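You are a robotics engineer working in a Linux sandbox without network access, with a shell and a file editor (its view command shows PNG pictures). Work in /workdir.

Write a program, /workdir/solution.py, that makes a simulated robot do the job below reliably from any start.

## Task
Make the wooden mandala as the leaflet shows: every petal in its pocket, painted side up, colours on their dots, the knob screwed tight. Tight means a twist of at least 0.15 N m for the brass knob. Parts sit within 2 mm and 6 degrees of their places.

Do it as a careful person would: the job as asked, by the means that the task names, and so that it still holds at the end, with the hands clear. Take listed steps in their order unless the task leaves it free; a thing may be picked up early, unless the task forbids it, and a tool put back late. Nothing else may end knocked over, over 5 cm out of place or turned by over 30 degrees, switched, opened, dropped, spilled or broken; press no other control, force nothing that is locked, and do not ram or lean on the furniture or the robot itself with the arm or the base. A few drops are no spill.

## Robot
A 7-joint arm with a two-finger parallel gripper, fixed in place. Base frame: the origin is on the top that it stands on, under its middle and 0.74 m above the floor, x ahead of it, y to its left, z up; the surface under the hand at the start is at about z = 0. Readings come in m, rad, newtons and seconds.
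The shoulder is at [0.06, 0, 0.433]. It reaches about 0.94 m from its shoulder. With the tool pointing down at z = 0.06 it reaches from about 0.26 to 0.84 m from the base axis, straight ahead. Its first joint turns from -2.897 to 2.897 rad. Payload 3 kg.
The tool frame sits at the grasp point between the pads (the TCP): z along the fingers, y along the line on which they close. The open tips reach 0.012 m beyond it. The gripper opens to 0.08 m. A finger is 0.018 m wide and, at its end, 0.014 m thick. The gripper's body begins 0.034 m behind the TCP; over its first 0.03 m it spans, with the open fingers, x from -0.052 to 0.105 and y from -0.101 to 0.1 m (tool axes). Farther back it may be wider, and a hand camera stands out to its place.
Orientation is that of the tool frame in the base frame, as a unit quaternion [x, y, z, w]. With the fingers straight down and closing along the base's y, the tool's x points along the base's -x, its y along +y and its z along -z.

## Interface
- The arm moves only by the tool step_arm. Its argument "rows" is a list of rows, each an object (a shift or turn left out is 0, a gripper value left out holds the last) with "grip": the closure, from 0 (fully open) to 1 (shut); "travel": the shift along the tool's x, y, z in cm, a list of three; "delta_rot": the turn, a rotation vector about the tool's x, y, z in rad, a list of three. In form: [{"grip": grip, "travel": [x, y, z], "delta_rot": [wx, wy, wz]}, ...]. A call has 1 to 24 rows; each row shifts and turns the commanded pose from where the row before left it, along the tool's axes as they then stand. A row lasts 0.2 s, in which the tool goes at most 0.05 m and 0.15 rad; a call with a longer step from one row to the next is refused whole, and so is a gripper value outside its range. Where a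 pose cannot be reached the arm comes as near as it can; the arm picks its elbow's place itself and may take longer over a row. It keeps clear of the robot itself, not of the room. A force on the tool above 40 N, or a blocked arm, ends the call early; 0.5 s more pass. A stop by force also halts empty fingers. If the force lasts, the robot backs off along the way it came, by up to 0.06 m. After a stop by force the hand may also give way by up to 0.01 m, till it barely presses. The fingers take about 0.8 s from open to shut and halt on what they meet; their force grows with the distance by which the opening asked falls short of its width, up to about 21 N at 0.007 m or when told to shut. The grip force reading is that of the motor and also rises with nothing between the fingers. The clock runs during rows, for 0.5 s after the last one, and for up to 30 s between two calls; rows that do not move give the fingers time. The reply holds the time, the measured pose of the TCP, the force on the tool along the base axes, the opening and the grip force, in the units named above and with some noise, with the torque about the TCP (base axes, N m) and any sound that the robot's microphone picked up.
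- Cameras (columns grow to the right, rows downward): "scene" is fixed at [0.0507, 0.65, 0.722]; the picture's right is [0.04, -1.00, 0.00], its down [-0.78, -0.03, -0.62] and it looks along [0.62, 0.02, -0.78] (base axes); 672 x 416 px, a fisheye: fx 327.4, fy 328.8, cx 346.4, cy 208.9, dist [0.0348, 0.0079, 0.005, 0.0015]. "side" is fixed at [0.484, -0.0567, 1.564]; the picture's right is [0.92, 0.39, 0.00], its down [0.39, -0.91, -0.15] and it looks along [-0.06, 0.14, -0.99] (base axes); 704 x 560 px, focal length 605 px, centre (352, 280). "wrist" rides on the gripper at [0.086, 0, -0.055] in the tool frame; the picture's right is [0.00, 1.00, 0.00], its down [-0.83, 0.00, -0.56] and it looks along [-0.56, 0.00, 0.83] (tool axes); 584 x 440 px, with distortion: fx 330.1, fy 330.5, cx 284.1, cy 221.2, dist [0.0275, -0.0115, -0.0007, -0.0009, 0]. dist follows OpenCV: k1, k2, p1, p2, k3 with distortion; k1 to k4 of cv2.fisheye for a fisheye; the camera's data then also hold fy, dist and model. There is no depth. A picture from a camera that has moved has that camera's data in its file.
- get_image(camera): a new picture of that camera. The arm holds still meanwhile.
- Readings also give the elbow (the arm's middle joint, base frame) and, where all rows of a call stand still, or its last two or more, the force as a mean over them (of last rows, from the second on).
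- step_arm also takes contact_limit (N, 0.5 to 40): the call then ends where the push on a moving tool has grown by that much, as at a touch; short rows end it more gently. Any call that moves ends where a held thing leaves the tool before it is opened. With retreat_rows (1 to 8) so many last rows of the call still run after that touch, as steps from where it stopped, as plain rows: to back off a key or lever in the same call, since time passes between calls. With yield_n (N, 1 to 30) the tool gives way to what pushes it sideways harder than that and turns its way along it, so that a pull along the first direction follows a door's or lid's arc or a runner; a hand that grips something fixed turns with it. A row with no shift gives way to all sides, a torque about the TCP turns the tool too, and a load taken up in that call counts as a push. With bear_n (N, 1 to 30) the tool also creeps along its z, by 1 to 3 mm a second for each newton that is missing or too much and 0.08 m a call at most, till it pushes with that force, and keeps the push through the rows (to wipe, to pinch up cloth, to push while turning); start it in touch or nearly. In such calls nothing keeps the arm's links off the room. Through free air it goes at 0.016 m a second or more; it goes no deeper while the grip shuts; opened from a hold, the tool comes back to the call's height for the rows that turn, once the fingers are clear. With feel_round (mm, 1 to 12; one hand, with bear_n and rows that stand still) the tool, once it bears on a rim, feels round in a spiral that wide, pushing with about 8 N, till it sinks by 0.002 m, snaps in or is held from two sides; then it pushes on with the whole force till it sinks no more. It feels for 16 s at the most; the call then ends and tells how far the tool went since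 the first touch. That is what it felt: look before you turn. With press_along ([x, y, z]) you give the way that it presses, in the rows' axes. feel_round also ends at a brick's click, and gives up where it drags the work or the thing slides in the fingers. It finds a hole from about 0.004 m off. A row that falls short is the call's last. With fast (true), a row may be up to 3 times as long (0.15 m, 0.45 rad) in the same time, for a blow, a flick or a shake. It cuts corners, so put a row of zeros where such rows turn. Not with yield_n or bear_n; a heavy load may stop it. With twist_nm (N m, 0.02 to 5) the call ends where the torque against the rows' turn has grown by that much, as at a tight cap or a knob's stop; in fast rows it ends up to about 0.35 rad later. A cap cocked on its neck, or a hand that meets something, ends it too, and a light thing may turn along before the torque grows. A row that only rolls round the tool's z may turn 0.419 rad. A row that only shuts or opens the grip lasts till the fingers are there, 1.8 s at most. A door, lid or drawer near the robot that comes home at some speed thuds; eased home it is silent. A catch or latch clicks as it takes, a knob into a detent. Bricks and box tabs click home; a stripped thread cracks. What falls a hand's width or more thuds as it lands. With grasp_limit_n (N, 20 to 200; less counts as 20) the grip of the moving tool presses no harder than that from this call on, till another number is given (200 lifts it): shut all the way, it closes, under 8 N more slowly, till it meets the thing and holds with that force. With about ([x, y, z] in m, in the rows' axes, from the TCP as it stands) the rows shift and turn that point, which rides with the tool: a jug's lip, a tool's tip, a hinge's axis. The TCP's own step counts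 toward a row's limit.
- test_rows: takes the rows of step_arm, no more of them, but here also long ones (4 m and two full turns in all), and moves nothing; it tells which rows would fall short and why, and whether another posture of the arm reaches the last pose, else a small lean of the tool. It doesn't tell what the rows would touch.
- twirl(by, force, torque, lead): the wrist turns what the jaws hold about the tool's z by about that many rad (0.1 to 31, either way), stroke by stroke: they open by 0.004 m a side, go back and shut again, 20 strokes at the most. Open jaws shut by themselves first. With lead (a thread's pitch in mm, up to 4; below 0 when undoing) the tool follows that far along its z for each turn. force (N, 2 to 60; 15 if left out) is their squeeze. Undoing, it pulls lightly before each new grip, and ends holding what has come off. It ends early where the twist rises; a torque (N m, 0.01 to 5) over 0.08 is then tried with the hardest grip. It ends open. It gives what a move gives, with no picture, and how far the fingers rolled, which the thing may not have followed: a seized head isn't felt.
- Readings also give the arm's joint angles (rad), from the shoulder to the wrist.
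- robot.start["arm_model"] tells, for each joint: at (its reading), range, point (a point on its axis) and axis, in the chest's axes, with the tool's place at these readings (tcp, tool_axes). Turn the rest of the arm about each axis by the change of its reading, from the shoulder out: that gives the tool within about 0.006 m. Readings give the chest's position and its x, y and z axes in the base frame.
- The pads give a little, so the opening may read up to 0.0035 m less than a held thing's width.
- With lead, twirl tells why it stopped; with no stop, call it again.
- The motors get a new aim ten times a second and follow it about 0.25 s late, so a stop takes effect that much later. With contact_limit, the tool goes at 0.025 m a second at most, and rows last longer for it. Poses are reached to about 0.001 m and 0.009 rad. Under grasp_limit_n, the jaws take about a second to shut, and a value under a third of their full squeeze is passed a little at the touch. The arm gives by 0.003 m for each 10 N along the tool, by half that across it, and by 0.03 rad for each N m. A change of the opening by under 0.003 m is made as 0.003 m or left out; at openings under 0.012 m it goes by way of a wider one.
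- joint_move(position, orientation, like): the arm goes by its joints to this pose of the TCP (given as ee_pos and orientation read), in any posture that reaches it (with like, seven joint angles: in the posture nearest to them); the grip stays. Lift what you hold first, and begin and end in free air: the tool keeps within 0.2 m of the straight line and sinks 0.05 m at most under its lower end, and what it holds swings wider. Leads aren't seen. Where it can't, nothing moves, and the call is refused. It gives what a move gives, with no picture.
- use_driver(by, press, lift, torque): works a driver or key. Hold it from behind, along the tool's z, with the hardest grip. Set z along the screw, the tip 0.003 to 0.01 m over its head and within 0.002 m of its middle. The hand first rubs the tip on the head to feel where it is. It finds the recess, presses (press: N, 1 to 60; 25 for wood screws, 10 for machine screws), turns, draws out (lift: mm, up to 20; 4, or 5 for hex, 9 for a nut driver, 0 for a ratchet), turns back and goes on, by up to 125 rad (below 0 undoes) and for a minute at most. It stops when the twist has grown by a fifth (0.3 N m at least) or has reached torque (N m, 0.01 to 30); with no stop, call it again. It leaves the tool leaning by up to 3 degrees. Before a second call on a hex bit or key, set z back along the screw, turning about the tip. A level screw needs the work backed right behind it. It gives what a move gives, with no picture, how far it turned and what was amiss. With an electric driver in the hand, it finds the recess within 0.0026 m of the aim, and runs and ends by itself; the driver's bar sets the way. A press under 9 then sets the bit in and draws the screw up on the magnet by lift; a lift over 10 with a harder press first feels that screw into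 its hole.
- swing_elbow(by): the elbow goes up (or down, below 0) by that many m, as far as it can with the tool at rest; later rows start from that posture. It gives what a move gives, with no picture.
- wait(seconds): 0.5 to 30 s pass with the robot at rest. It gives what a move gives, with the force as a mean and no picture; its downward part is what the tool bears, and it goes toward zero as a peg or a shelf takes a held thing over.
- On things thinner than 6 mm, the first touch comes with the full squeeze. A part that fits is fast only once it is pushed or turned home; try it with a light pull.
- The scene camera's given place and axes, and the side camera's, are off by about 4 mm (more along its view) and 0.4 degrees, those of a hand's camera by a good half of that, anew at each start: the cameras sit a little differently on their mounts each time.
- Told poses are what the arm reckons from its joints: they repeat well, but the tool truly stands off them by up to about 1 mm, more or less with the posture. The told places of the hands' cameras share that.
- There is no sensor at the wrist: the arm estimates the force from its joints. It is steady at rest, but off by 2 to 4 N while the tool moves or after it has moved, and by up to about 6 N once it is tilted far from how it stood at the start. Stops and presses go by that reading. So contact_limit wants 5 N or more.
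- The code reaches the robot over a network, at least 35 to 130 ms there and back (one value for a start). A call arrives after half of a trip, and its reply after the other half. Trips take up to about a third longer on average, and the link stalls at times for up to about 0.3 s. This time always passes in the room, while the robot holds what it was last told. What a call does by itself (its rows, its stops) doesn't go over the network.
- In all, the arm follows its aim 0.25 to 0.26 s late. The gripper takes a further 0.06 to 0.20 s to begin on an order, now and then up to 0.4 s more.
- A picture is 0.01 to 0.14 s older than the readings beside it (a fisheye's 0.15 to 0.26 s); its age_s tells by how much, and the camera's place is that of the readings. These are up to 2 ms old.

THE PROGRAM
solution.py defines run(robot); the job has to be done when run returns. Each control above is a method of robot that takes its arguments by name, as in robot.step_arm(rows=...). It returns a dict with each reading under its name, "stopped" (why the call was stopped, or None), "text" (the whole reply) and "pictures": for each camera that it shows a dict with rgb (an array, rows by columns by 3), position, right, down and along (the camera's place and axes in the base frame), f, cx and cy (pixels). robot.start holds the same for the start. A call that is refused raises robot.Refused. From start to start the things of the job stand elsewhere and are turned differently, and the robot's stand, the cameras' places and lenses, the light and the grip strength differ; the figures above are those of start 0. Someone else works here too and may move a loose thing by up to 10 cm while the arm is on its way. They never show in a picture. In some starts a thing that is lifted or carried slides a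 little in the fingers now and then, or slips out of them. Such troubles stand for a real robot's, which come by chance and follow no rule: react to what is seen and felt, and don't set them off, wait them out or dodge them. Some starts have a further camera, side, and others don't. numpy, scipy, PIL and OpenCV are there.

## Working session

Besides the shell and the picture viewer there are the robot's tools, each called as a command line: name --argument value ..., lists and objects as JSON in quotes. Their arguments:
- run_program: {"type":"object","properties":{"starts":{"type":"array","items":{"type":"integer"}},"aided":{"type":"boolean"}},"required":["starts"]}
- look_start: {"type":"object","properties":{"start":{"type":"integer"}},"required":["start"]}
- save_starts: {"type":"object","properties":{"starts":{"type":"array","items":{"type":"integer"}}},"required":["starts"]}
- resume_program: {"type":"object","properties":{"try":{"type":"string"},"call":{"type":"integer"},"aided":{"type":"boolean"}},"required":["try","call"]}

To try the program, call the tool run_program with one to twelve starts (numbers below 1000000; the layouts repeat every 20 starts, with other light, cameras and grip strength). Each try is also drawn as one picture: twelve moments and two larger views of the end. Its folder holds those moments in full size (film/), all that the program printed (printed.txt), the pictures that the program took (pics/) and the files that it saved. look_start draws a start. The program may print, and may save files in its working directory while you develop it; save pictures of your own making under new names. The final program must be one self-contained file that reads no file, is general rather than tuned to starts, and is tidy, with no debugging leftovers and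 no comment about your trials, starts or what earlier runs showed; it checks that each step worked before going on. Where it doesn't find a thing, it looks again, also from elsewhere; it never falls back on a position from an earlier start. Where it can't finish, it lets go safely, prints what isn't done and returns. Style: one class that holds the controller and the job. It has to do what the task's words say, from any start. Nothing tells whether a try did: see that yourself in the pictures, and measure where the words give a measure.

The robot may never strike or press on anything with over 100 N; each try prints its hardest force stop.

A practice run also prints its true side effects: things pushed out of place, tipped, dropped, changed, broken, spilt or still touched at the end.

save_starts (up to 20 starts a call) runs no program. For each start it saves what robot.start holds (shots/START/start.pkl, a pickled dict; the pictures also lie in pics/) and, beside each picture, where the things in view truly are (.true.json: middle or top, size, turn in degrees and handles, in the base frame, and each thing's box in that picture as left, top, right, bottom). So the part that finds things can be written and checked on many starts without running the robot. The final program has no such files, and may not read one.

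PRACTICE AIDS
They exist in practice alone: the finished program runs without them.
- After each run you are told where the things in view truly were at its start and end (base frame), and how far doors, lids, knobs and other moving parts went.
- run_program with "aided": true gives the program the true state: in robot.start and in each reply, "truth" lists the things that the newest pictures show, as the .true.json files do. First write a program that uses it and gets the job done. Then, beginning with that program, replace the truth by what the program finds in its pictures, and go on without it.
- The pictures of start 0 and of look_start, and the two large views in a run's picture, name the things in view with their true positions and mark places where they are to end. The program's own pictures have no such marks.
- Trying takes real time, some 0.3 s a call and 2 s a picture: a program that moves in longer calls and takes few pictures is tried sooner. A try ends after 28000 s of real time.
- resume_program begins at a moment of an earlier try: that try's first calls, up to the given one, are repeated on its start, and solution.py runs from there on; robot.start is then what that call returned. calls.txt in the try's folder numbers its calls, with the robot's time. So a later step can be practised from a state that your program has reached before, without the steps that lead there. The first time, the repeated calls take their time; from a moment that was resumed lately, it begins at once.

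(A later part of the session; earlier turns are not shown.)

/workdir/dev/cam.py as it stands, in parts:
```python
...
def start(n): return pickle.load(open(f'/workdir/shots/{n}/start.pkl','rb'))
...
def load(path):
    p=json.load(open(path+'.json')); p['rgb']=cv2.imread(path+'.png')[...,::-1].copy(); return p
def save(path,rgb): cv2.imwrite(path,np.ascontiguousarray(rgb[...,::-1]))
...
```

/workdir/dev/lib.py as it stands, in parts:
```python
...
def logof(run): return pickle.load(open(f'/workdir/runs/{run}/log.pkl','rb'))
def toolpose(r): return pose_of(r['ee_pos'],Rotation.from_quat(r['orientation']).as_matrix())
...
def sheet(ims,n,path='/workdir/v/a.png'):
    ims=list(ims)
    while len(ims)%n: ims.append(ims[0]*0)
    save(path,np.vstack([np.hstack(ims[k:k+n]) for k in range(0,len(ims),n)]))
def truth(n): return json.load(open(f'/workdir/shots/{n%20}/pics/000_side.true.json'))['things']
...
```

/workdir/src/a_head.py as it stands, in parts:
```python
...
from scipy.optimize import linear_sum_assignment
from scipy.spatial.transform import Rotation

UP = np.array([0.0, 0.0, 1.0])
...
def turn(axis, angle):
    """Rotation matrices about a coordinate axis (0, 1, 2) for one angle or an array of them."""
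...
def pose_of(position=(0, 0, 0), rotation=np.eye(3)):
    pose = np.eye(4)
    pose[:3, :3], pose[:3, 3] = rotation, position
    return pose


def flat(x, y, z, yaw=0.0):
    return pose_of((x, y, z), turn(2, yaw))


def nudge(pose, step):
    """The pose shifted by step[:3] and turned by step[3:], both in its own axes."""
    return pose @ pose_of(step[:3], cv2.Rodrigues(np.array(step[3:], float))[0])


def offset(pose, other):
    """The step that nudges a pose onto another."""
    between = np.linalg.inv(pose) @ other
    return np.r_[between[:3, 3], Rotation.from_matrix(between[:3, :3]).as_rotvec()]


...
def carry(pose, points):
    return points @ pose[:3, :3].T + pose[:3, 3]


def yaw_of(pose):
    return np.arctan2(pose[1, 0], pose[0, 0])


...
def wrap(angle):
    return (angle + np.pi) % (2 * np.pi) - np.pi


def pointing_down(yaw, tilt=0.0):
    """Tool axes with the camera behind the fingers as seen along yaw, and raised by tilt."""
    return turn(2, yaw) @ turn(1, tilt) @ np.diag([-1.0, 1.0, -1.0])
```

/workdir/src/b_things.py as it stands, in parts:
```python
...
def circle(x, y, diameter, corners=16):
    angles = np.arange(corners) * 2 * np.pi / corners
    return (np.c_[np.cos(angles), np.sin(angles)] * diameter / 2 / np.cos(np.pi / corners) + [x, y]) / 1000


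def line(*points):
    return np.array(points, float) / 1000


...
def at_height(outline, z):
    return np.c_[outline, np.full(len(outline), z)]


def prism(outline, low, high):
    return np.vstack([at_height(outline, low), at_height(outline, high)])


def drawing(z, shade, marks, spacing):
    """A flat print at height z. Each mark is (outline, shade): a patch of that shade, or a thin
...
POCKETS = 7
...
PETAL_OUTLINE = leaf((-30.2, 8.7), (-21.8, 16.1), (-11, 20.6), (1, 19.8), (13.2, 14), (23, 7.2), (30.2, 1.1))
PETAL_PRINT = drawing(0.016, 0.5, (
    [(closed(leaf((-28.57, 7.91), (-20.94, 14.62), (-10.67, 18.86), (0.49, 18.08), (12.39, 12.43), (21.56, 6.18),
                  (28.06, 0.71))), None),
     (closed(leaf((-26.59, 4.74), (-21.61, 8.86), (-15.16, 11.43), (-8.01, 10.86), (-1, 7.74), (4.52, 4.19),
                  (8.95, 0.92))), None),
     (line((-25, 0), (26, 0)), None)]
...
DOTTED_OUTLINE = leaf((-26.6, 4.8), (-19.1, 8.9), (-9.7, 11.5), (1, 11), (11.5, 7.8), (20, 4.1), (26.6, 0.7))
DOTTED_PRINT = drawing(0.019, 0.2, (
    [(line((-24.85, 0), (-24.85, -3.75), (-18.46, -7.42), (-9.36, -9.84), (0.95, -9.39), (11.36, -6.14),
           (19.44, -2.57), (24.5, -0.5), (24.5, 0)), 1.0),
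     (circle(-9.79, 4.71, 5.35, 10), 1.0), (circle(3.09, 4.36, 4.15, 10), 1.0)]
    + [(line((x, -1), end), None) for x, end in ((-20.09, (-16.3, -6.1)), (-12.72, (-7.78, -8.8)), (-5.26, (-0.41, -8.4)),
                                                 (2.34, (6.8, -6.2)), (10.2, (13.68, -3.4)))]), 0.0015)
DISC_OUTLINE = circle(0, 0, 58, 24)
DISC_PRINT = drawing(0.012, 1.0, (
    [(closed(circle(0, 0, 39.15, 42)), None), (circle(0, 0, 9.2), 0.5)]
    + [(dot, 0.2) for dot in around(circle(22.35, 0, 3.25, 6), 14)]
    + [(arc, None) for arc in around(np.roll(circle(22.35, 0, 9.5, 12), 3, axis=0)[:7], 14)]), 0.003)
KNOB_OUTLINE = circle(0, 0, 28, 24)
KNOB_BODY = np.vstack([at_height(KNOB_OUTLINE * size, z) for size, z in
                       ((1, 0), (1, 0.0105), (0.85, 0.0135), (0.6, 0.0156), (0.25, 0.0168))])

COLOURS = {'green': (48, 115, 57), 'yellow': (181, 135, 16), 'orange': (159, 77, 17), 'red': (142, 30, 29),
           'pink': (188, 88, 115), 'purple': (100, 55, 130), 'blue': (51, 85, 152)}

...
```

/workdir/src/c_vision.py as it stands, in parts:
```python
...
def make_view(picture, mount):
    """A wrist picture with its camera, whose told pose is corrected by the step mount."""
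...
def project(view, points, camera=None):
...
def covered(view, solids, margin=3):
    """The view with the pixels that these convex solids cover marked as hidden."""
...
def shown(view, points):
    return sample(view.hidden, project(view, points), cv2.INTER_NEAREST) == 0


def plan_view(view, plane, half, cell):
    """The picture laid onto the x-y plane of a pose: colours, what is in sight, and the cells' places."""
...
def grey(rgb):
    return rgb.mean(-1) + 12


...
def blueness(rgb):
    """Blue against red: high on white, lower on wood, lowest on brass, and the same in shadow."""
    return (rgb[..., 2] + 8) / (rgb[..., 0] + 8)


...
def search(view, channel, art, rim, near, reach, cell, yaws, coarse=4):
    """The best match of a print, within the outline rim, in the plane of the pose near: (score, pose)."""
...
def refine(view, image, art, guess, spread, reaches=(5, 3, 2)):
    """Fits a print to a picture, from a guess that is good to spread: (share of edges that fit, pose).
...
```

run_program --starts '[24]' --aided true

```text
start 24: the program ran to its end; ended at 99 s after 41 calls; force stops 0; side effects: none; picture: runs/009_start24/film.png
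truly, at the start (base frame, m): red petal middle [0.668, -0.303, 0.008], turned 123.0 degrees; orange petal middle [-0.033, -0.312, 0.008], turned -85.0 degrees; yellow petal middle [0.551, -0.242, 0.008], turned -132.0 degrees; green petal middle [0.071, -0.41, 0.008], turned -92.0 degrees; blue petal middle [0.734, -0.435, 0.008], turned -105.0 degrees; purple petal middle [-0.138, -0.368, 0.008], turned -54.0 degrees; pink petal middle [0.603, -0.51, 0.008], turned 96.0 degrees; dotted petal middle [0.636, -0.228, 0.01], turned 162.0 degrees; dotted petal middle [0.123, -0.223, 0.01], turned -91.0 degrees; dotted petal middle [0.787, -0.28, 0.01], turned -122.0 degrees; dotted petal middle [-0.046, -0.228, 0.01], turned -116.0 degrees; dotted petal middle [0.565, -0.425, 0.01], turned -128.0 degrees; dotted petal middle [0.005, -0.452, 0.01], turned -12.0 degrees; dotted petal middle [0.563, -0.137, 0.01], turned 122.0 degrees; scalloped disc middle [-0.041, -0.541, 0.006], turned -167.0 degrees; brass knob middle [0.07, -0.294, 0.009], turned -51.0 degrees
truly, at the end (base frame, m): red petal middle [0.668, -0.303, 0.008], turned 123.0 degrees; orange petal middle [-0.033, -0.312, 0.008], turned -85.0 degrees; yellow petal middle [0.551, -0.242, 0.008], turned -132.0 degrees; green petal middle [0.071, -0.41, 0.008], turned -92.0 degrees; blue petal middle [0.734, -0.435, 0.008], turned -105.0 degrees; purple petal middle [-0.138, -0.368, 0.008], turned -54.0 degrees; pink petal middle [0.603, -0.51, 0.008], turned 96.0 degrees; dotted petal middle [0.636, -0.228, 0.01], turned 162.0 degrees; dotted petal middle [0.123, -0.223, 0.01], turned -91.0 degrees; dotted petal middle [0.787, -0.28, 0.01], turned -122.0 degrees; dotted petal middle [-0.046, -0.228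, 0.01], turned -116.0 degrees; dotted petal middle [0.565, -0.425, 0.01], turned -128.0 degrees; dotted petal middle [0.005, -0.452, 0.01], turned -12.0 degrees; dotted petal middle [0.563, -0.137, 0.01], turned 122.0 degrees; scalloped disc middle [-0.041, -0.541, 0.006], turned -167.0 degrees; brass knob middle [0.07, -0.294, 0.009], turned -51.0 degrees
tilt 0 [0.56, 0.0201, 0.0124] [-0.5, 0.0, 0.3] [0.11, -0.11, -0.04] stopped in row 20: the force on the tool changed by as much as was asked; the commanded pose now lies on the row's line, as far along as the tool got
tilt 0.7 [0.5599, 0.0197, 0.0153] [-1.7, 0.7, 2.0] [-0.39, -0.32, 0.08] stopped in row 19: the force on the tool changed by as much as was asked; the commanded pose now lies on the row's line, as far along as the tool got
tilt 0.9 [0.5593, 0.0194, 0.0148] [0.2, -1.4, 2.6] [-0.32, -0.21, -0.02] stopped in row 20: the force on the tool changed by as much as was asked; the commanded pose now lies on the row's line, as far along as the tool got
tilt 1.1 [0.5605, 0.0203, 0.026] [1.5, -1.3, 4.2] [-0.39, -0.54, -0.1] stopped in row 17: the force on the tool changed by as much as was asked; the commanded pose now lies on the row's line, as far along as the tool got
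tilt 1.3 [0.5594, 0.0202, 0.0445] [0.8, -0.1, 0.1] [-0.43, -0.28, 0.06] None
tilt 1.5 ValueError('attempt to get argmin of an empty sequence')
cam -0.3 [0.5604, 0.0202, 0.0145] [-0.1, -2.7, 1.5] [0.06, -0.2, 0.1] stopped in row 20: the force on the tool changed by as much as was asked; the commanded pose now lies on the row's line, as far along as the tool got
cam -0.5 [0.5601, 0.0207, 0.0155] [-0.6, -1.3, 0.7] [-0.21, -0.17, 0.06] stopped in row 20: the force on the tool changed by as much as was asked; the commanded pose now lies on the row's line, as far along as the tool got
cam -0.7 [0.5601, 0.0203, 0.024] [0.6, -2.3, -0.4] [-0.07, -0.05, -0.09] stopped in row 17: the force on the tool changed by as much as was asked; the commanded pose now lies on the row's line, as far along as the tool got
cam -0.9 [0.5596, 0.0197, 0.0448] [1.6, -2.7, 1.8] [-0.27, -0.19, -0.2] stopped in row 14: the force on the tool changed by as much as was asked; the commanded pose now lies on the row's line, as far along as the tool got
roll 0.45 [0.56, 0.02, 0.0348] [-0.7, 1.6, -0.7] [0.07, 0.09, -0.05] stopped in row 16: the force on the tool changed by as much as was asked; the commanded pose now lies on the row's line, as far along as the tool got
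roll 0.8 [0.5613, 0.0195, 0.0817] [0.6, 0.9, -0.8] [0.21, -0.01, 0.03] None
```

```bash
cd /workdir/dev; cat > u8.py <<'E'
from lib import *
EDGE=drawing(0.003,0.65,[(line((166,-211.5),(230,-211.5),(230,211.5),(166,211.5)),1.0)],0.01)
RIM=line((146,-240),(186,-240),(186,240),(146,240)); out={}
for n in range(20):
    st=pickle.load(open(f'../shots/{n}/start.pkl','rb')); vs=[make_view(st['pictures'][c],np.zeros(6)) for c in('side','wrist')]
    s,B=max([search(v,bluish,BOARD,circle(0,0,296,32),flat(0.35,0,0),0.4,0.003,np.arange(12)*2*np.pi/7/12,5) for v in vs],key=lambda t:t[0])
    s2,L=max([search(v,blueness,EDGE,RIM,flat(*B[:2,3],0),0.04,0.005,np.arange(8)*np.pi/4,4) for v in vs],key=lambda t:t[0])
    # true part offsets
    near=[(t['name'][:6],t['centre'][:2],t['yaw']) for t in truth(n) if t['centre'][0]<0.2 and -0.18<t['centre'][1]<0.27]
    print(n,round(s,2),B[:2,3],round(np.degrees(wrap(7*(yaw_of(B)-yaw_of(L))-np.pi)/7)),round(s2,2),L[:2,3]-B[:2,3],round(np.degrees(yaw_of(L))),near)
    out[n]=(B,L)
pickle.dump(out,open('layouts.pkl','wb'))
E
python u8.py
```

```text
0 0.66 [0.479 0.048] -2 0.76 [0.01 0.02] -45 []
1 0.89 [ 0.302 -0.027] 0 0.8 [ 0.    -0.015] 0 []
2 0.9 [ 0.368 -0.207] 0 0.85 [-0.005  0.005] -90 [('purple', [0.185, 0.0], -108.0), ('dotted', [0.161, -0.13], -52.0)]
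3 0.82 [ 0.41 -0.03] -2 0.81 [ 0.005 -0.005] -45 []
4 0.83 [ 0.317 -0.3  ] 0 0.78 [0. 0.] -90 []
5 0.83 [0.302 0.168] 0 0.89 [-0.005  0.005] 0 []
6 0.35 [ 0.191 -0.231] -2 0.68 [0.04 0.03] -45 []
7 0.89 [0.302 0.072] 0 0.87 [ 0.005 -0.005] 0 [('purple', [0.114, -0.176], 15.0)]
8 0.89 [0.299 0.171] 0 0.87 [0.005 0.   ] 0 [('dotted', [0.082, -0.144], -3.0)]
9 0.5 [0.299 0.177] 0 0.8 [ 0.01  -0.015] 0 []
10 0.56 [ 0.32  -0.303] 0 0.88 [ 0.005 -0.01 ] -90 []
11 0.88 [0.296 0.072] 0 0.84 [ 0.005 -0.005] 0 [('yellow', [0.1, 0.257], -96.0), ('purple', [0.076, -0.148], 30.0)]
12 0.79 [ 0.26  -0.159] -2 0.88 [ 0.005 -0.005] -45 []
13 0.75 [0.299 0.171] 0 0.82 [0.005 0.03 ] 0 []
14 0.89 [0.305 0.27 ] 0 0.86 [ 0.    -0.005] 0 [('purple', [0.199, -0.05], 22.0)]
15 0.39 [0.302 0.075] 0 0.68 [ 0.01  -0.005] 0 []
16 0.26 [0.302 0.069] 0 0.72 [0.01 0.  ] 0 [('purple', [0.108, -0.15], 28.0)]
17 0.61 [ 0.335 -0.09 ] -2 0.78 [-0.02  -0.005] -45 [('purple', [0.008, -0.169], -79.0), ('dotted', [0.122, -0.165], 39.0)]
18 0.8 [0.407 0.045] -2 0.88 [0.015 0.02 ] -45 [('purple', [0.186, -0.015], -56.0)]
19 0.77 [ 0.371 -0.303] 0 0.7 [0. 0.] -90 [('purple', [0.14, -0.161], -126.0)]
```

```bash
cd /workdir/dev; ls ../runs/003_start1/pics | head -30; python - <<'E'
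from cam import *
import glob
fs=sorted(glob.glob('../runs/003_start1/pics/*wrist.png'))
ims=[cv2.resize(cv2.imread(f)[...,::-1],None,fx=.6,fy=.6,interpolation=cv2.INTER_AREA) for f in fs]
while len(ims)%4: ims.append(ims[0]*0)
save('../v/a.png',np.vstack([np.hstack(ims[k:k+4]) for k in range(0,len(ims),4)]))
E
```

```text
000_scene.json
000_scene.png
000_side.json
000_side.png
000_wrist.json
000_wrist.png
002_wrist.json
002_wrist.png
005_wrist.json
005_wrist.png
007_wrist.json
007_wrist.png
009_wrist.json
009_wrist.png
012_wrist.json
012_wrist.png
014_wrist.json
014_wrist.png
016_wrist.json
016_wrist.png
019_wrist.json
019_wrist.png
```

View /workdir/v/a.png

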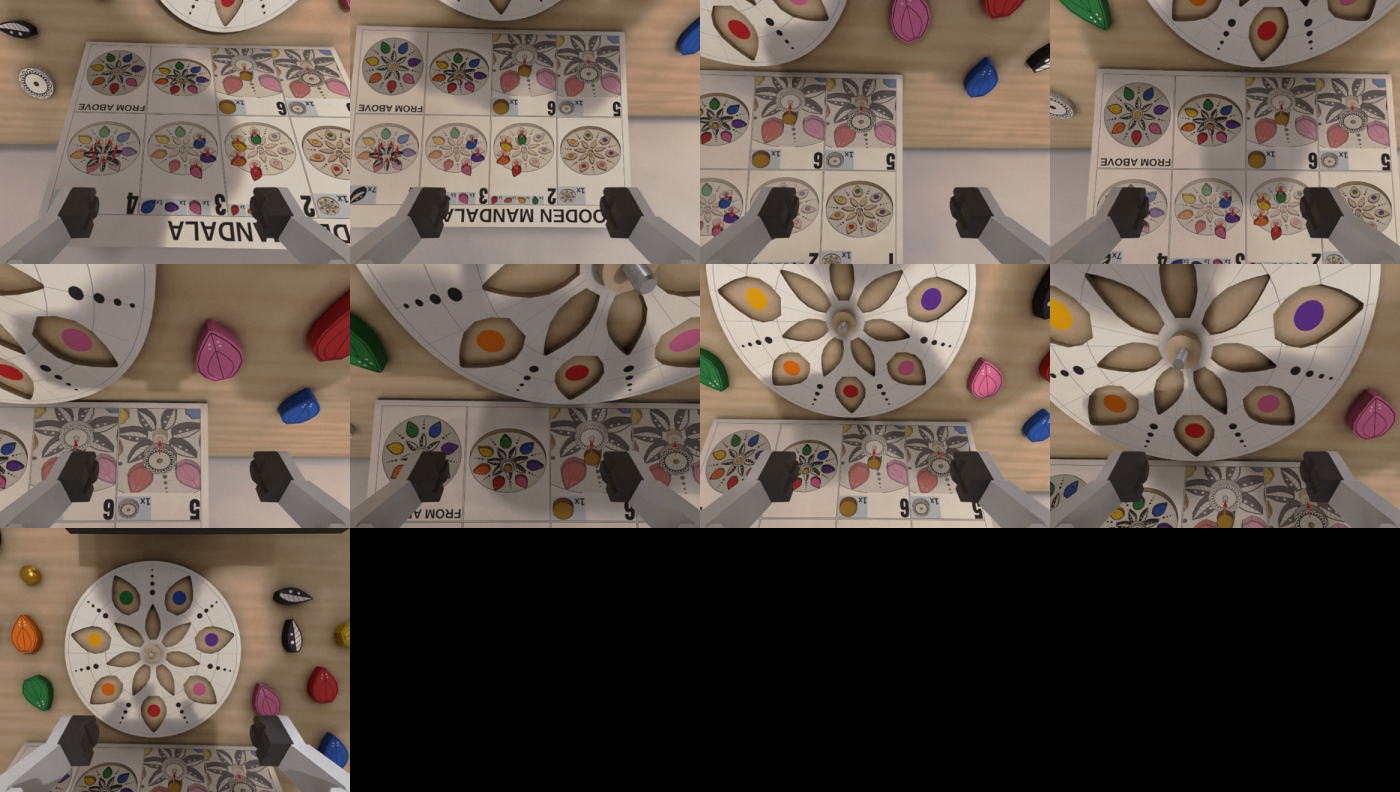

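```bash
cd /workdir/src; cat > d_arm.py <<'E'

# ---------------------------------------------------------------- the arm and the room

SHOULDER = np.array([0.06, 0, 0.433])
UPPER_ARM, FOREARM, WRIST = np.array([[0.0825, 0, 0.316], [-0.0825, 0, 0.384], [-0.088, 0, 0.207]])
JOINT_LOW = np.array([-2.862, -1.728, -2.862, 0.105, -2.862, -0.576, -3.648])
JOINT_HIGH = np.array([2.862, 1.728, 2.862, 3.037, 2.862, 2.4, 2.077])
CAMERA_AT, CAMERA_TILT, WIDEST = np.array([0.086, 0, -0.055]), 0.597, 0.08


def box(x, y, z):
    return np.array([(a, b, c) for a in x for b in y for c in z], float)


def lattice(x, y, z, spacing=0.022):
    """Points over the surface of a box."""
    points = box(*(np.linspace(*span, 2 + int(np.ptp(span) / spacing)) for span in (x, y, z)))
    return points[((points == points.min(0)) | (points == points.max(0))).any(1)]


def solid(corners):
    """The planes that bound the convex hull of the corners."""
    return np.unique(ConvexHull(corners).equations.round(5), axis=0).astype(np.float32)


def distance(points, solids):
    """For each point, no more than its distance from the nearest solid; negative inside one."""
    cloud = points.reshape(-1, 3).T.astype(np.float32)
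    nearest = np.full(cloud.shape[1], 1.0, np.float32)
    for planes in solids:
        nearest = np.minimum(nearest, (planes[:, :3] @ cloud + planes[:, 3:]).max(0))
    return nearest.reshape(points.shape[:-1])


HAND = np.vstack([lattice((-0.033, 0.033), (-0.103, 0.103), (-0.115, -0.034)),
                  lattice((-0.053, -0.04), (-0.035, 0.035), (-0.11, -0.044)),
                  lattice((0.05, 0.105), (-0.03, 0.03), (-0.11, -0.046))])
PLATE = box((-0.2, 0.147), (-0.13, 0.22), (0.065, 0.1))
POLE = box((-0.21, -0.11), (0.12, 0.22), (-0.1, 1.5))
COLUMN = prism(circle(60, 0, 150, 12), 0.1, 0.52)
ROBOT_FOOT = box((-0.095, 0.135), (-0.095, 0.095), (0.1, 0.24))


def fingers(gap):
    """The corners of the two fingertips and the two shanks, in the tool frame."""
    tip = box((-0.009, 0.009), (0, 0.0145), (-0.008, 0.012))
    shank = np.vstack([box((-0.01, 0.01), (0, 0.017), [-0.008]), box((-0.011, 0.011), (0.008, 0.03), [-0.04])])
    return [(corners + [0, gap / 2, 0]) * [1, side, 1] for corners in (tip, shank) for side in (1, -1)]


def finger_points(gap):
    return np.vstack([np.vstack([corners, (corners[:, None] + corners).reshape(-1, 3) / 2])
                      for corners in fingers(gap)])


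def arm_frames(joints):
    """The rotations of the seven links, the elbow, the wrist and the tool point."""
    rotations = [turn(2, joints[..., 0])]
    for k in range(1, 7):
        rotations.append(rotations[-1] @ turn(1 if k % 2 else 2, joints[..., k]))
    elbow = SHOULDER + rotations[2] @ UPPER_ARM
    wrist = elbow + rotations[3] @ FOREARM
    return rotations, elbow, wrist, wrist + rotations[5] @ WRIST


def tool_at(joints):
    rotations, _, _, tool = arm_frames(joints)
    return pose_of(tool, rotations[6])


def postures(pose, count=160):
    """The postures that reach a pose of the tool, found for a range of angles of the last joint."""
    q7 = np.linspace(JOINT_LOW[6], JOINT_HIGH[6], count)
    link6 = pose[:3, :3] @ turn(2, -q7)
    reach = pose[:3, 3] - link6 @ WRIST - SHOULDER
    cos, sin = UPPER_ARM @ FOREARM, -np.cross(UPPER_ARM, FOREARM)[1]
    bend = ((reach ** 2).sum(1) - UPPER_ARM @ UPPER_ARM - FOREARM @ FOREARM) / 2 / np.hypot(cos, sin)
    found = []
    with np.errstate(invalid='ignore'):
        q4 = np.arctan2(sin, cos) + np.arccos(bend)
        in_link4 = turn(1, -q4) @ UPPER_ARM + FOREARM
        in_link6 = np.einsum('nji,nj->ni', link6, reach)
        swing = np.arccos(in_link4[:, 2] / np.hypot(in_link6[:, 0], in_link6[:, 2]))
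        for side in (1, -1):
            q6 = wrap(np.arctan2(-in_link6[:, 0], in_link6[:, 2]) + side * swing)
            link5 = link6 @ turn(1, -q6)
            in_link5 = np.einsum('nji,nj->ni', link5, reach)
            q5 = wrap(np.arctan2(in_link4[:, 1], in_link4[:, 0]) - np.arctan2(in_link5[:, 1], in_link5[:, 0]))
            link3 = link5 @ turn(2, -q5) @ turn(1, -q4)
            q1, q3 = np.arctan2(link3[:, 1, 2], link3[:, 0, 2]), np.arctan2(link3[:, 2, 1], -link3[:, 2, 0])
            q2 = np.arccos(np.clip(link3[:, 2, 2], -1, 1))
            found += [np.c_[q1, q2, q3, q4, q5, q6, q7], np.c_[wrap(q1 + np.pi), -q2, wrap(q3 + np.pi), q4, q5, q6, q7]]
        found = np.vstack(found)
        return found[((found > JOINT_LOW + 0.05) & (found < JOINT_HIGH - 0.05)).all(1) & (np.abs(found[:, 2]) < 1.9)]


def link_room(joints, solids):
    """For each posture, the room between the links and the solids."""
    rotations, elbow, wrist, tool = arm_frames(joints)
    balls = ([(elbow, 3, (0, y, 0), 0.063) for y in (-0.05, 0.05)]
             + [(wrist, 4, at, radius) for at, radius in (
                 ((0, 0, -0.33), 0.063), ((0, 0, -0.26), 0.063), ((0, 0.03, -0.2), 0.06), ((0, 0.08, -0.13), 0.04),
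                 ((0, 0.08, -0.07), 0.04), ((0, 0.065, 0), 0.06))]
             + [(wrist, 5, at, 0.056) for at in ((0, 0, 0), (-0.045, 0, 0), (-0.088, 0, -0.02), (-0.088, 0, 0.025))]
             + [(tool, 6, (0, 0, -0.135), 0.048)] + [(tool, 6, (-0.042, y, -0.13), 0.032) for y in (-0.042, 0.042)])
    centres = np.stack([origin + rotations[link] @ np.array(at, float) for origin, link, at, _ in balls], 1)
    return (distance(centres, solids) - [ball[3] for ball in balls]).min(1)


def awkwardness(joints):
    """A cost for postures with the elbow off to a side, the arm stretched or a joint near its stop."""
    to_stop = np.minimum(joints - JOINT_LOW, JOINT_HIGH - joints)
    return (0.5 * np.abs(joints[:, 2]) + 0.15 * np.abs(joints[:, 4]) + 5 * np.maximum(0, 0.3 - to_stop).sum(1)
            + 4 * np.maximum(0, 0.9 - joints[:, 3]))


def sweep_is_clear(start, end, shape, solids, lean=np.pi):
    """Whether the joints can go straight from one posture to another. shape holds the points that ride
    on the tool; lean limits how far the tool's vertical may swing on the way."""
    joints = np.linspace(start, end, 4 + int(np.abs(end - start).sum() / 0.06))
    rotations, _, _, tool = arm_frames(joints)
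    straight = np.linspace(tool[0], tool[-1], len(tool))
    if (np.linalg.norm(tool - straight, axis=1).max() > 0.15 or tool[:, 2].min() < straight[:, 2].min() - 0.03
            or tool[:, 2].max() > straight[:, 2].max() + 0.06 or (rotations[6][:, 2] @ rotations[6][0, 2]).min() < np.cos(lean)):
        return False
    allowed = np.minimum(0.006, 0.3 * np.minimum(*(np.linalg.norm(tool - tool[k], axis=1) for k in (0, -1))))
    links = link_room(joints, solids)
    if (links < allowed + min(0, links[0], links[-1]) - 1e-3).any():
        return False
    hand = distance(shape @ rotations[6].transpose(0, 2, 1) + tool[:, None], solids).min(1)
    return (hand > allowed + min(0, hand[0], hand[-1]) - 1e-3).all()


def route(start, goal, shape, solids, lean, rng):
    """Postures that lead clear of the solids from start to goal, keeping the tool low; or None."""
    if sweep_is_clear(start, goal, shape, solids, lean):
        return [goal]
    ends = [tool_at(start), tool_at(goal)]
    stops = [start, goal]
    for scatter, count in ((0.0, 0), (0.12, 60), (0.25, 120)):
        wishes = ([(share, np.array([0, 0, rise]), 0) for share in np.linspace(0, 1, 7) for rise in (0.02, 0.06, 0.15, 0.3)]
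                  if not count else
                  [(rng.uniform(), np.r_[rng.normal(0, scatter, 2), 0.4 * rng.uniform() ** 2], rng.normal(0, 4 * scatter))
                   for _ in range(count)])
        for share, shift, spin in wishes:
            between = start + share * (goal - start)
            pose = tool_at(between)
            vertical = (1 - share) * ends[0][2, :3] + share * ends[1][2, :3]
            levelling = Rotation.align_vectors([UP], [pose[:3, :3] @ vertical])[0].as_matrix()
            place = np.r_[pose[:2, 3], (1 - share) * ends[0][2, 3] + share * ends[1][2, 3]] + shift
            pose = pose_of(place, turn(2, spin) @ levelling @ pose[:3, :3])
            options = postures(pose, 80)
            if len(options) and distance(carry(pose, shape), solids).min() > 0.008:
                options = options[link_room(options, solids) > 0.01]
                if len(options):
                    stops.append(options[np.linalg.norm(options - between, axis=1).argmin()])
        joints = np.array(stops)
        toll = 0.5 + 5 * np.maximum(0, arm_frames(joints)[3][:, 2] - max(end[2, 3] for end in ends))
        cost = np.linalg.norm(joints[:, None] - joints, axis=2)
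        queue, before = [(0.0, 0.0, 0, None)], {}
        while queue:
            _, spent, here, last = heapq.heappop(queue)
            if here in before or (last is not None and not sweep_is_clear(joints[last], joints[here], shape, solids, lean)):
                continue
            before[here] = last
            if here == 1:
                path = [1]
                while before[path[0]]:
                    path.insert(0, before[path[0]])
                return list(joints[path])
            for onward in {1, *np.argsort(cost[here])[:24]} - set(before):
                total = spent + cost[here, onward] + toll[onward]
                heapq.heappush(queue, (total + cost[onward, 1], total, onward, here))
    return None

E
sed -i 's/^from scipy.spatial.transform import Rotation/from scipy.spatial import ConvexHull\nfrom scipy.spatial.transform import Rotation/' a_head.py
cd ../dev; python - <<'E'
from lib import *
import kin
p=pose_of([.4,.2,.05],pointing_down(.5,.3)); t=time.time(); Q=postures(p); print(len(Q),time.time()-t,np.abs([offset(p,tool_at(q)) for q in Q]).max(),len(HAND),len(finger_points(.05)))
E
```

```text
49 0.0012440681457519531 4.198030811863873e-16 300 288
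```

```bash
cd /workdir/dev; cat > u9.py <<'E'
from lib import *
leafs=pickle.load(open('leafs.pkl','rb')); ims=[]
for n,k in ((20,1),(21,1),(23,1),(25,1),(27,1),(29,1)):
    B,L=leafs[n]; l=logof(f'008_start{n}')[k]; v=make_view(l[2],np.zeros(6))
    rgb,seen,_=plan_view(v,flat(*L[:2,3],0,yaw_of(L))@flat(0.1,-0.35,0),0.4,0.0015); rgb=(rgb*seen[...,None]).astype(np.uint8)
    for u in (-0.6,-0.65,-0.5): rgb[int((u+0.75)/.0015),::4]=(255,0,0)
    for x in (0.35,0.4): rgb[::4,int((x+0.3)/.0015)]=(255,0,0)
    ims.append(rgb)
sheet(ims,3)
E
python u9.py
```

```text
(no output)
```

View /workdir/v/a.png

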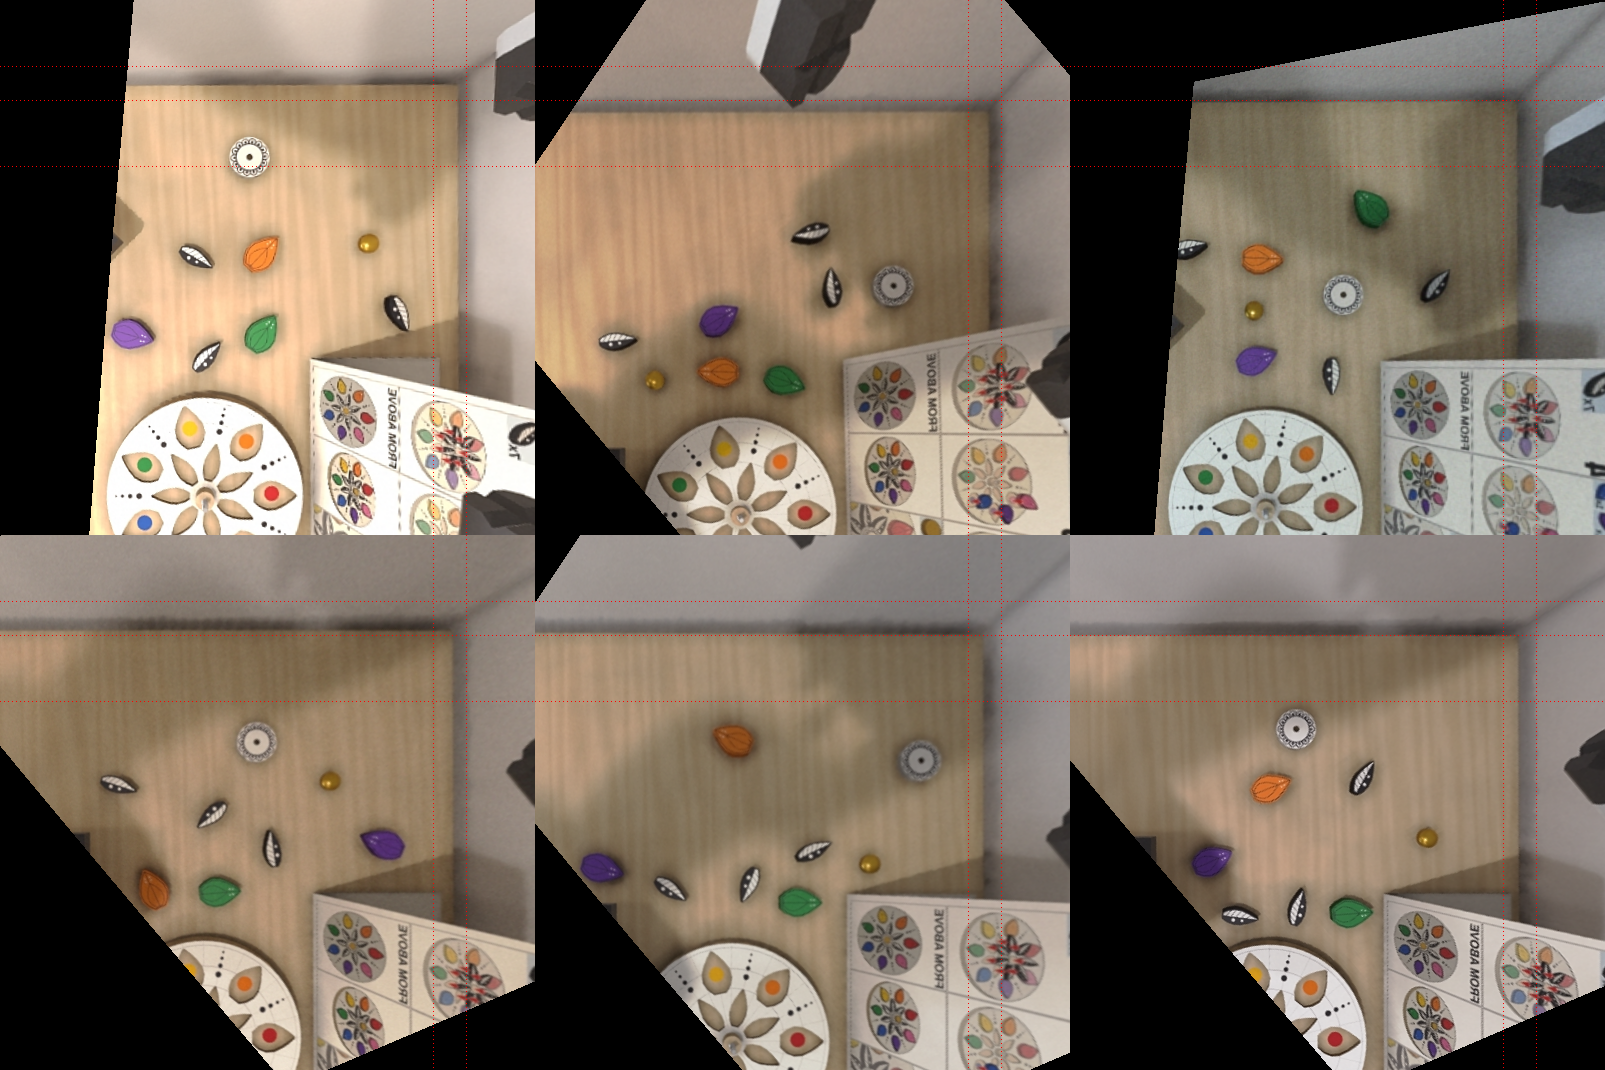

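```bash
cd /workdir/src; python - <<'E'
s=open('b_things.py').read()
a=s.index("COLOURS = ")
s=s[:a]+'''

def kind(outline, height, art, repeats, holds, spare_holds, sink, body=None):
    """What there is to know of a kind of part. Its print looks alike so many times in a turn (repeats).
    A hold is (heading in degrees, x, y, width in mm); spare holds only serve to move the part about.
    sink is how far its foot has to stand out below the fingers."""
    return SimpleNamespace(outline=outline, height=height, art=art, repeats=repeats, holds=holds,
                           spare_holds=spare_holds, sink=sink, body=prism(outline, 0, height) if body is None else body)


PETAL = kind(PETAL_OUTLINE, 0.016, PETAL_PRINT, 1, [(0, -7, 0, 41), (24, -5, 0.5, 42), (-24, -5, -0.5, 42)],
             [(90, 0, 0, 60.4), (90, 0, 5, 60.4), (90, 0, -5, 60.4), (80, 0, 0, 61), (100, 0, 0, 61)], 0.0068)
DOTTED = kind(DOTTED_OUTLINE, 0.019, DOTTED_PRINT, 1, [(0, 1.5, 0, 23), (0, 4.5, 0, 23), (0, -2, 0, 23)],
              [(16, -4, 0, 23), (-16, -4, 0, 23), (90, 0, 0, 53.2), (90, 0, 5, 53.2), (90, 0, -5, 53.2),
               (80, 0, 0, 53.5), (100, 0, 0, 53.5)], 0.0068)
DISC = kind(DISC_OUTLINE, 0.012, DISC_PRINT, 14, [(heading, 0, 0, 58) for heading in range(0, 180, 20)], [], 0.0025)
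KNOB = kind(KNOB_OUTLINE, 0.017, None, 24, [(heading, 0, 0, 28) for heading in range(0, 180, 20)], [], 0.0018, KNOB_BODY)

# The hue of each paint as an angle in degrees, as hue_of() gives it.
HUES = {'green': 201, 'yellow': 275, 'orange': 305, 'red': 15, 'pink': 45, 'purple': 77, 'blue': 127}
KINDS = {**dict.fromkeys(HUES, PETAL), 'dotted': DOTTED, 'disc': DISC, 'knob': KNOB}
LEAFLET_STEPS = (('green', 'yellow', 'orange', 'red'), ('pink', 'purple', 'blue'), ('dotted',) * POCKETS,
                 ('disc',), ('knob',))

# The leaflet's stand, in a frame whose x points to it from the board: its foot line, its bulk, and the table.
SHEET_EDGE = drawing(0.003, 0.65, [(line((166, -211.5), (230, -211.5), (230, 211.5), (166, 211.5)), 1.0)], 0.01)
SHEET_EDGE_RIM = line((146, -240), (186, -240), (186, 240), (146, 240))
SHEET = np.array([(x, y, z) for y in (-0.215, 0.215) for x, z in ((0.162, 0), (0.316, 0.268), (0.365, 0.268), (0.365, 0))])
TABLE_BACK, TABLE_FRONT, TABLE_SIDE = 0.372, -0.4, 0.59

'''
s=s.replace("KNOB_BODY = np.vstack([at_height(KNOB_OUTLINE * size, z) for size, z in\n                       ((1, 0), (1, 0.0105), (0.85, 0.0135), (0.6, 0.0156), (0.25, 0.0168))])\n\n\n","KNOB_BODY = np.vstack([at_height(KNOB_OUTLINE * size, z) for size, z in\n                       ((1, 0), (1, 0.0105), (0.85, 0.0135), (0.6, 0.0156), (0.25, 0.0168))])\n\n\n")
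open('b_things.py','w').write(s)
E
cat >> c_vision.py <<'E'

def silhouette(view, corners):
    """For refine(): the edges of a convex body's outline in a picture, with the outside the brighter."""
    def edges(pose):
        ring = corners[ConvexHull(project(view, carry(pose, corners))).vertices]
        runs = np.roll(ring, -1, axis=0) - ring
        counts = np.maximum(1, np.round(np.linalg.norm(runs, axis=1) / 0.0015)).astype(int)
        points = np.array([a + run * (k + 0.5) / n for a, run, n in zip(ring, runs, counts) for k in range(n)])
        return SimpleNamespace(points=points, normals=(points - corners.mean(0)) * 50, on_line=np.zeros(len(points), bool),
                               tangents=np.repeat(runs / np.linalg.norm(runs, axis=1)[:, None], counts, axis=0))
    return edges


def hue_of(rgb):
    """Hue in degrees and strength of colour, both as seen from the colour of wood."""
    level = np.log(rgb + 15)
    red, blue = level[..., 0] - level[..., 1] - 0.16, level[..., 2] - level[..., 1] + 0.2
    return np.degrees(np.arctan2(blue, red)), np.hypot(red, blue)


def hue_gaps(hue):
    """How far a hue lies from that of each paint, along a new last axis."""
    return np.abs((np.asarray(hue)[..., None] - list(HUES.values()) + 180) % 360 - 180)


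def spot_parts(view, table):
    """The patches on the table that look like parts, as (name, place)."""
    cell = 0.0025
    plane = nudge(table, [0, 0, 0.01, 0, 0, 0])
    rgb, seen, places = plan_view(view, plane, TABLE_SIDE, cell)
    local = carry(np.linalg.inv(table), places)
    rays = view.camera[:3, 3] - places
    seen &= ((local[..., 0] > TABLE_FRONT) & (local[..., 0] < TABLE_BACK - 0.012) & (np.abs(local[..., 1]) < TABLE_SIDE - 0.02)
             & (rays[..., 2] > 0.45 * np.linalg.norm(rays, axis=2)))
    if seen.sum() < 500:
        return []
    hue, strength = hue_of(rgb)
    paint = np.where(seen & (strength > 0.4), hue_gaps(hue).argmin(-1), -1)
    light = np.where(seen, rgb.max(-1), np.median(rgb.max(-1)[seen]))
    dark = seen & (light < 0.42 * cv2.medianBlur(light.astype(np.uint8), 41)) & (strength < 0.45)
    dark &= rgb[..., 0] < 1.3 * rgb[..., 2] + 4
    reach = cv2.getStructuringElement(cv2.MORPH_ELLIPSE, (25, 25)).astype(np.float32)
    sight = cv2.filter2D(seen.astype(np.float32), -1, reach / reach.sum())
    spots = []
    for name, mask in [(name, paint == k) for k, name in enumerate(HUES)] + [('dotted', dark)]:
        if name != 'dotted':
            mask = cv2.morphologyEx(mask.astype(np.uint8), cv2.MORPH_OPEN, np.ones((3, 3), np.uint8))
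        mask = mask.astype(np.float32)
        if mask.sum() < 30:
            continue
        area = cv2.filter2D(mask, -1, reach) * (cell * 1000) ** 2
        mass = cv2.GaussianBlur(mask, (0, 0), 0.013 / cell)
        for row, column in np.argwhere((mass == maximum_filter(mass, 21)) & (area > 330) & (sight > 0.75)):
            if name == 'dotted' or area[row, column] > 1200:
                spots.append((name, places[row, column]))
            elif name == 'yellow' and area[row, column] > 480:
                spots.append(('knob', places[row, column]))
    score, pose = search(view, grey, DISC_PRINT, DISC_OUTLINE, table, TABLE_SIDE - 0.04, 0.002, [0, 0.15, 0.3], 4)
    if score > 0.5:
        spots.append(('disc', pose[:3, 3]))
    return spots


def fit_part(view, name, guess, spread, reaches=(4, 3, 2)):
    """Fits a part's print, or the knob's outline, to a picture: (share of edges that fit, pose)."""
    part = KINDS[name]
    if part.art is None:
        return refine(view, blueness(view.rgb), silhouette(view, part.body), guess, spread, reaches)
    return refine(view, grey(view.rgb), part.art, guess, spread, reaches)


def measure_part(view, name, near, reach, spread):
    """The pose of a part that lies face up within reach of the pose near, at any heading; or None."""
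    part = KINDS[name]
    if part.art is None:
        share, pose = fit_part(view, name, near, np.r_[reach, reach, spread[2] / 3, 1e-3, 1e-3, 1e-3], (16, 8, 4, 2))
    else:
        yaws = np.arange(0, 2 * np.pi / part.repeats, 2 * np.pi / 56)
        share, pose = fit_part(view, name, search(view, grey, part.art, part.outline, near, reach, 0.001, yaws, 3)[1], spread)
    return pose if share > 0.7 and shown(view, carry(pose, part.body)).mean() > 0.7 else None

E
cd ../dev; cat > u10.py <<'E'
from lib import *
leafs=pickle.load(open('leafs.pkl','rb')); NAME=lambda t:t['name'].split()[0 if 'petal' in t['name'] else 1]
tot=miss=0
for n in range(20,30):
    B,L=leafs[n]; T=truth(n)
    for k,l in enumerate(logof(f'008_start{n}')):
        v=covered(make_view(l[2],np.zeros(6)),[carry(toolpose(l[1]),c) for c in fingers(l[1]['finger_gap'])],10)
        v=covered(v,[carry(L,SHEET),PLATE,COLUMN,POLE,ROBOT_FOOT],2)
        t0=time.time(); S=spot_parts(v,L); dt=time.time()-t0; used=set(); msg=[]; err=[]
        for name,p in S:
            d=[np.hypot(*(p[:2]-t['centre'][:2])) if NAME(t)==name else 9 for t in T]; j=int(np.argmin(d))
            if d[j]<.02 and j not in used: used.add(j); err.append(d[j])
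            else: msg.append(f'FALSE {name} {p[:2].round(2)}')
        for j,t in enumerate(T):
            c=np.array(t['centre'])
            if shown(v,c+np.array([[.03,0,0],[-.03,0,0],[0,.03,0],[0,-.03,0]])).all():
                tot+=1
                if j not in used: miss+=1; msg.append(f'MISS {NAME(t)} {c[:2]}')
        print(n,k,len(used),round(max(err+[0])*1e3),round(dt,2),msg)
print(tot,miss)
E
python u10.py
```

```text
20 0 9 10 0.75 ['MISS pink [0.511 0.371]', 'MISS dotted [0.434 0.302]', 'MISS dotted [ 0.338 -0.095]', 'MISS dotted [0.621 0.401]']
20 1 6 9 0.55 ['MISS dotted [ 0.338 -0.095]', 'MISS dotted [ 0.227 -0.184]']
20 2 4 8 0.55 ['MISS dotted [0.434 0.302]', 'MISS dotted [ 0.338 -0.095]', 'MISS dotted [0.621 0.401]']
21 0 11 10 0.57 ['MISS dotted [0.213 0.194]', 'MISS dotted [ 0.44  -0.361]']
21 1 6 9 0.53 ['MISS dotted [ 0.408 -0.44 ]', 'MISS dotted [ 0.126 -0.283]', 'MISS dotted [ 0.44  -0.361]']
21 2 5 9 0.54 ['MISS dotted [0.213 0.194]', 'MISS dotted [0.118 0.34 ]', 'MISS dotted [0.274 0.196]']
22 0 4 12 0.62 ['MISS dotted [0.716 0.017]', 'MISS dotted [ 0.848 -0.155]', 'MISS dotted [ 0.565 -0.217]']
22 1 7 17 0.66 ['MISS dotted [0.716 0.017]', 'MISS dotted [ 0.101 -0.221]', 'MISS dotted [ 0.565 -0.217]']
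22 2 2 10 0.61 ['MISS dotted [0.716 0.017]']
23 0 12 19 0.65 []
23 1 10 18 0.53 ['MISS knob [ 0.191 -0.213]']
23 2 7 10 0.56 ['MISS dotted [0.409 0.408]']
24 0 4 8 0.57 ['MISS dotted [ 0.636 -0.228]', 'MISS dotted [ 0.565 -0.425]', 'MISS dotted [ 0.563 -0.137]']
24 1 8 6 0.67 ['MISS dotted [ 0.636 -0.228]', 'MISS dotted [ 0.123 -0.223]', 'MISS dotted [ 0.565 -0.425]', 'MISS dotted [ 0.563 -0.137]']
24 2 0 0 0.39 []
25 0 6 7 0.59 ['MISS dotted [ 0.314 -0.15 ]', 'MISS dotted [ 0.404 -0.102]']
25 1 5 5 0.56 ['MISS dotted [ 0.314 -0.15 ]', 'MISS dotted [ 0.178 -0.195]', 'MISS dotted [ 0.404 -0.102]']
25 2 5 7 0.64 ['MISS dotted [0.245 0.542]', 'MISS dotted [0.232 0.449]', 'MISS dotted [0.485 0.527]', 'MISS dotted [ 0.404 -0.102]', 'MISS dotted [0.356 0.485]']
26 0 4 7 0.54 ['MISS dotted [0.358 0.133]', 'MISS dotted [ 0.534 -0.111]', 'MISS dotted [0.214 0.023]', 'MISS dotted [ 0.377 -0.064]']
26 1 9 15 0.59 ['MISS dotted [0.358 0.133]', 'MISS dotted [ 0.534 -0.111]', 'MISS dotted [ 0.377 -0.064]']
26 2 5 14 0.57 ['MISS dotted [0.358 0.133]']
27 0 10 13 0.51 ['MISS dotted [ 0.214 -0.146]', 'MISS dotted [ 0.328 -0.153]']
27 1 5 7 0.52 ['MISS dotted [ 0.214 -0.146]', 'MISS dotted [ 0.423 -0.204]', 'MISS dotted [ 0.328 -0.153]']
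27 2 8 10 0.57 ['MISS dotted [0.44  0.336]', 'MISS dotted [0.247 0.261]']
28 0 8 9 0.56 ['MISS dotted [ 0.351 -0.058]', 'MISS dotted [ 0.538 -0.109]']
28 1 5 9 0.51 ['MISS dotted [ 0.351 -0.058]', 'MISS dotted [ 0.538 -0.109]']
28 2 9 10 0.58 ['MISS dotted [0.146 0.396]', 'MISS dotted [ 0.351 -0.058]', 'MISS dotted [0.256 0.522]']
29 0 10 18 0.54 ['MISS dotted [ 0.345 -0.022]', 'MISS dotted [ 0.26  -0.008]']
29 1 6 7 0.52 ['MISS dotted [ 0.345 -0.022]', 'MISS dotted [ 0.26  -0.008]']
29 2 12 19 0.54 []
254 69
```

```bash
cd /workdir/dev; cat > u11.py <<'E'
from lib import *
leafs=pickle.load(open('leafs.pkl','rb')); ims=[]; st=[]
for n in range(20,30):
    B,L=leafs[n]; T=truth(n); row=[]
    for k,l in enumerate(logof(f'008_start{n}')):
        v=covered(make_view(l[2],np.zeros(6)),[carry(toolpose(l[1]),c) for c in fingers(l[1]['finger_gap'])]+[carry(L,SHEET),PLATE],6)
        for t in T:
            c=np.array(t['centre'])
            if t['name'][0]=='d' and shown(v,c+np.array([[.03,0,0],[-.03,0,0],[0,.03,0],[0,-.03,0]])).all():
                rgb,seen,_=plan_view(v,flat(*c),0.05,0.0025); row.append(cv2.resize(rgb,None,fx=3,fy=3,interpolation=cv2.INTER_NEAREST))
                li=rgb.max(-1); r=li/np.median(li); o=np.argsort(r.ravel())[:50]; px=rgb.reshape(-1,3)[o]
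                st.append([*[(r<th).sum()*6.25 for th in(.42,.5,.6)],np.median(px[:,0]/px[:,2]),np.median(hue_of(px)[1])])
    ims+=(row+[row[0]*0]*12)[:12]
sheet(ims[:72],12); print(np.percentile(st,[0,5,50,95,100],axis=0))
E
python u11.py
```

```text
[[ 125.      256.25    437.5       0.9902    0.0603]
 [ 218.125   324.375   499.375     1.0598    0.0656]
 [ 496.875   628.125   793.75      1.3033    0.1328]
 [ 900.625  1003.4375 1195.625     1.7753    0.2312]
 [1006.25   1106.25   1312.5       2.366     0.2646]]/workdir/dev/u11.py:12: RuntimeWarning: divide by zero encountered in divide
  st.append([*[(r<th).sum()*6.25 for th in(.42,.5,.6)],np.median(px[:,0]/px[:,2]),np.median(hue_of(px)[1])])
```

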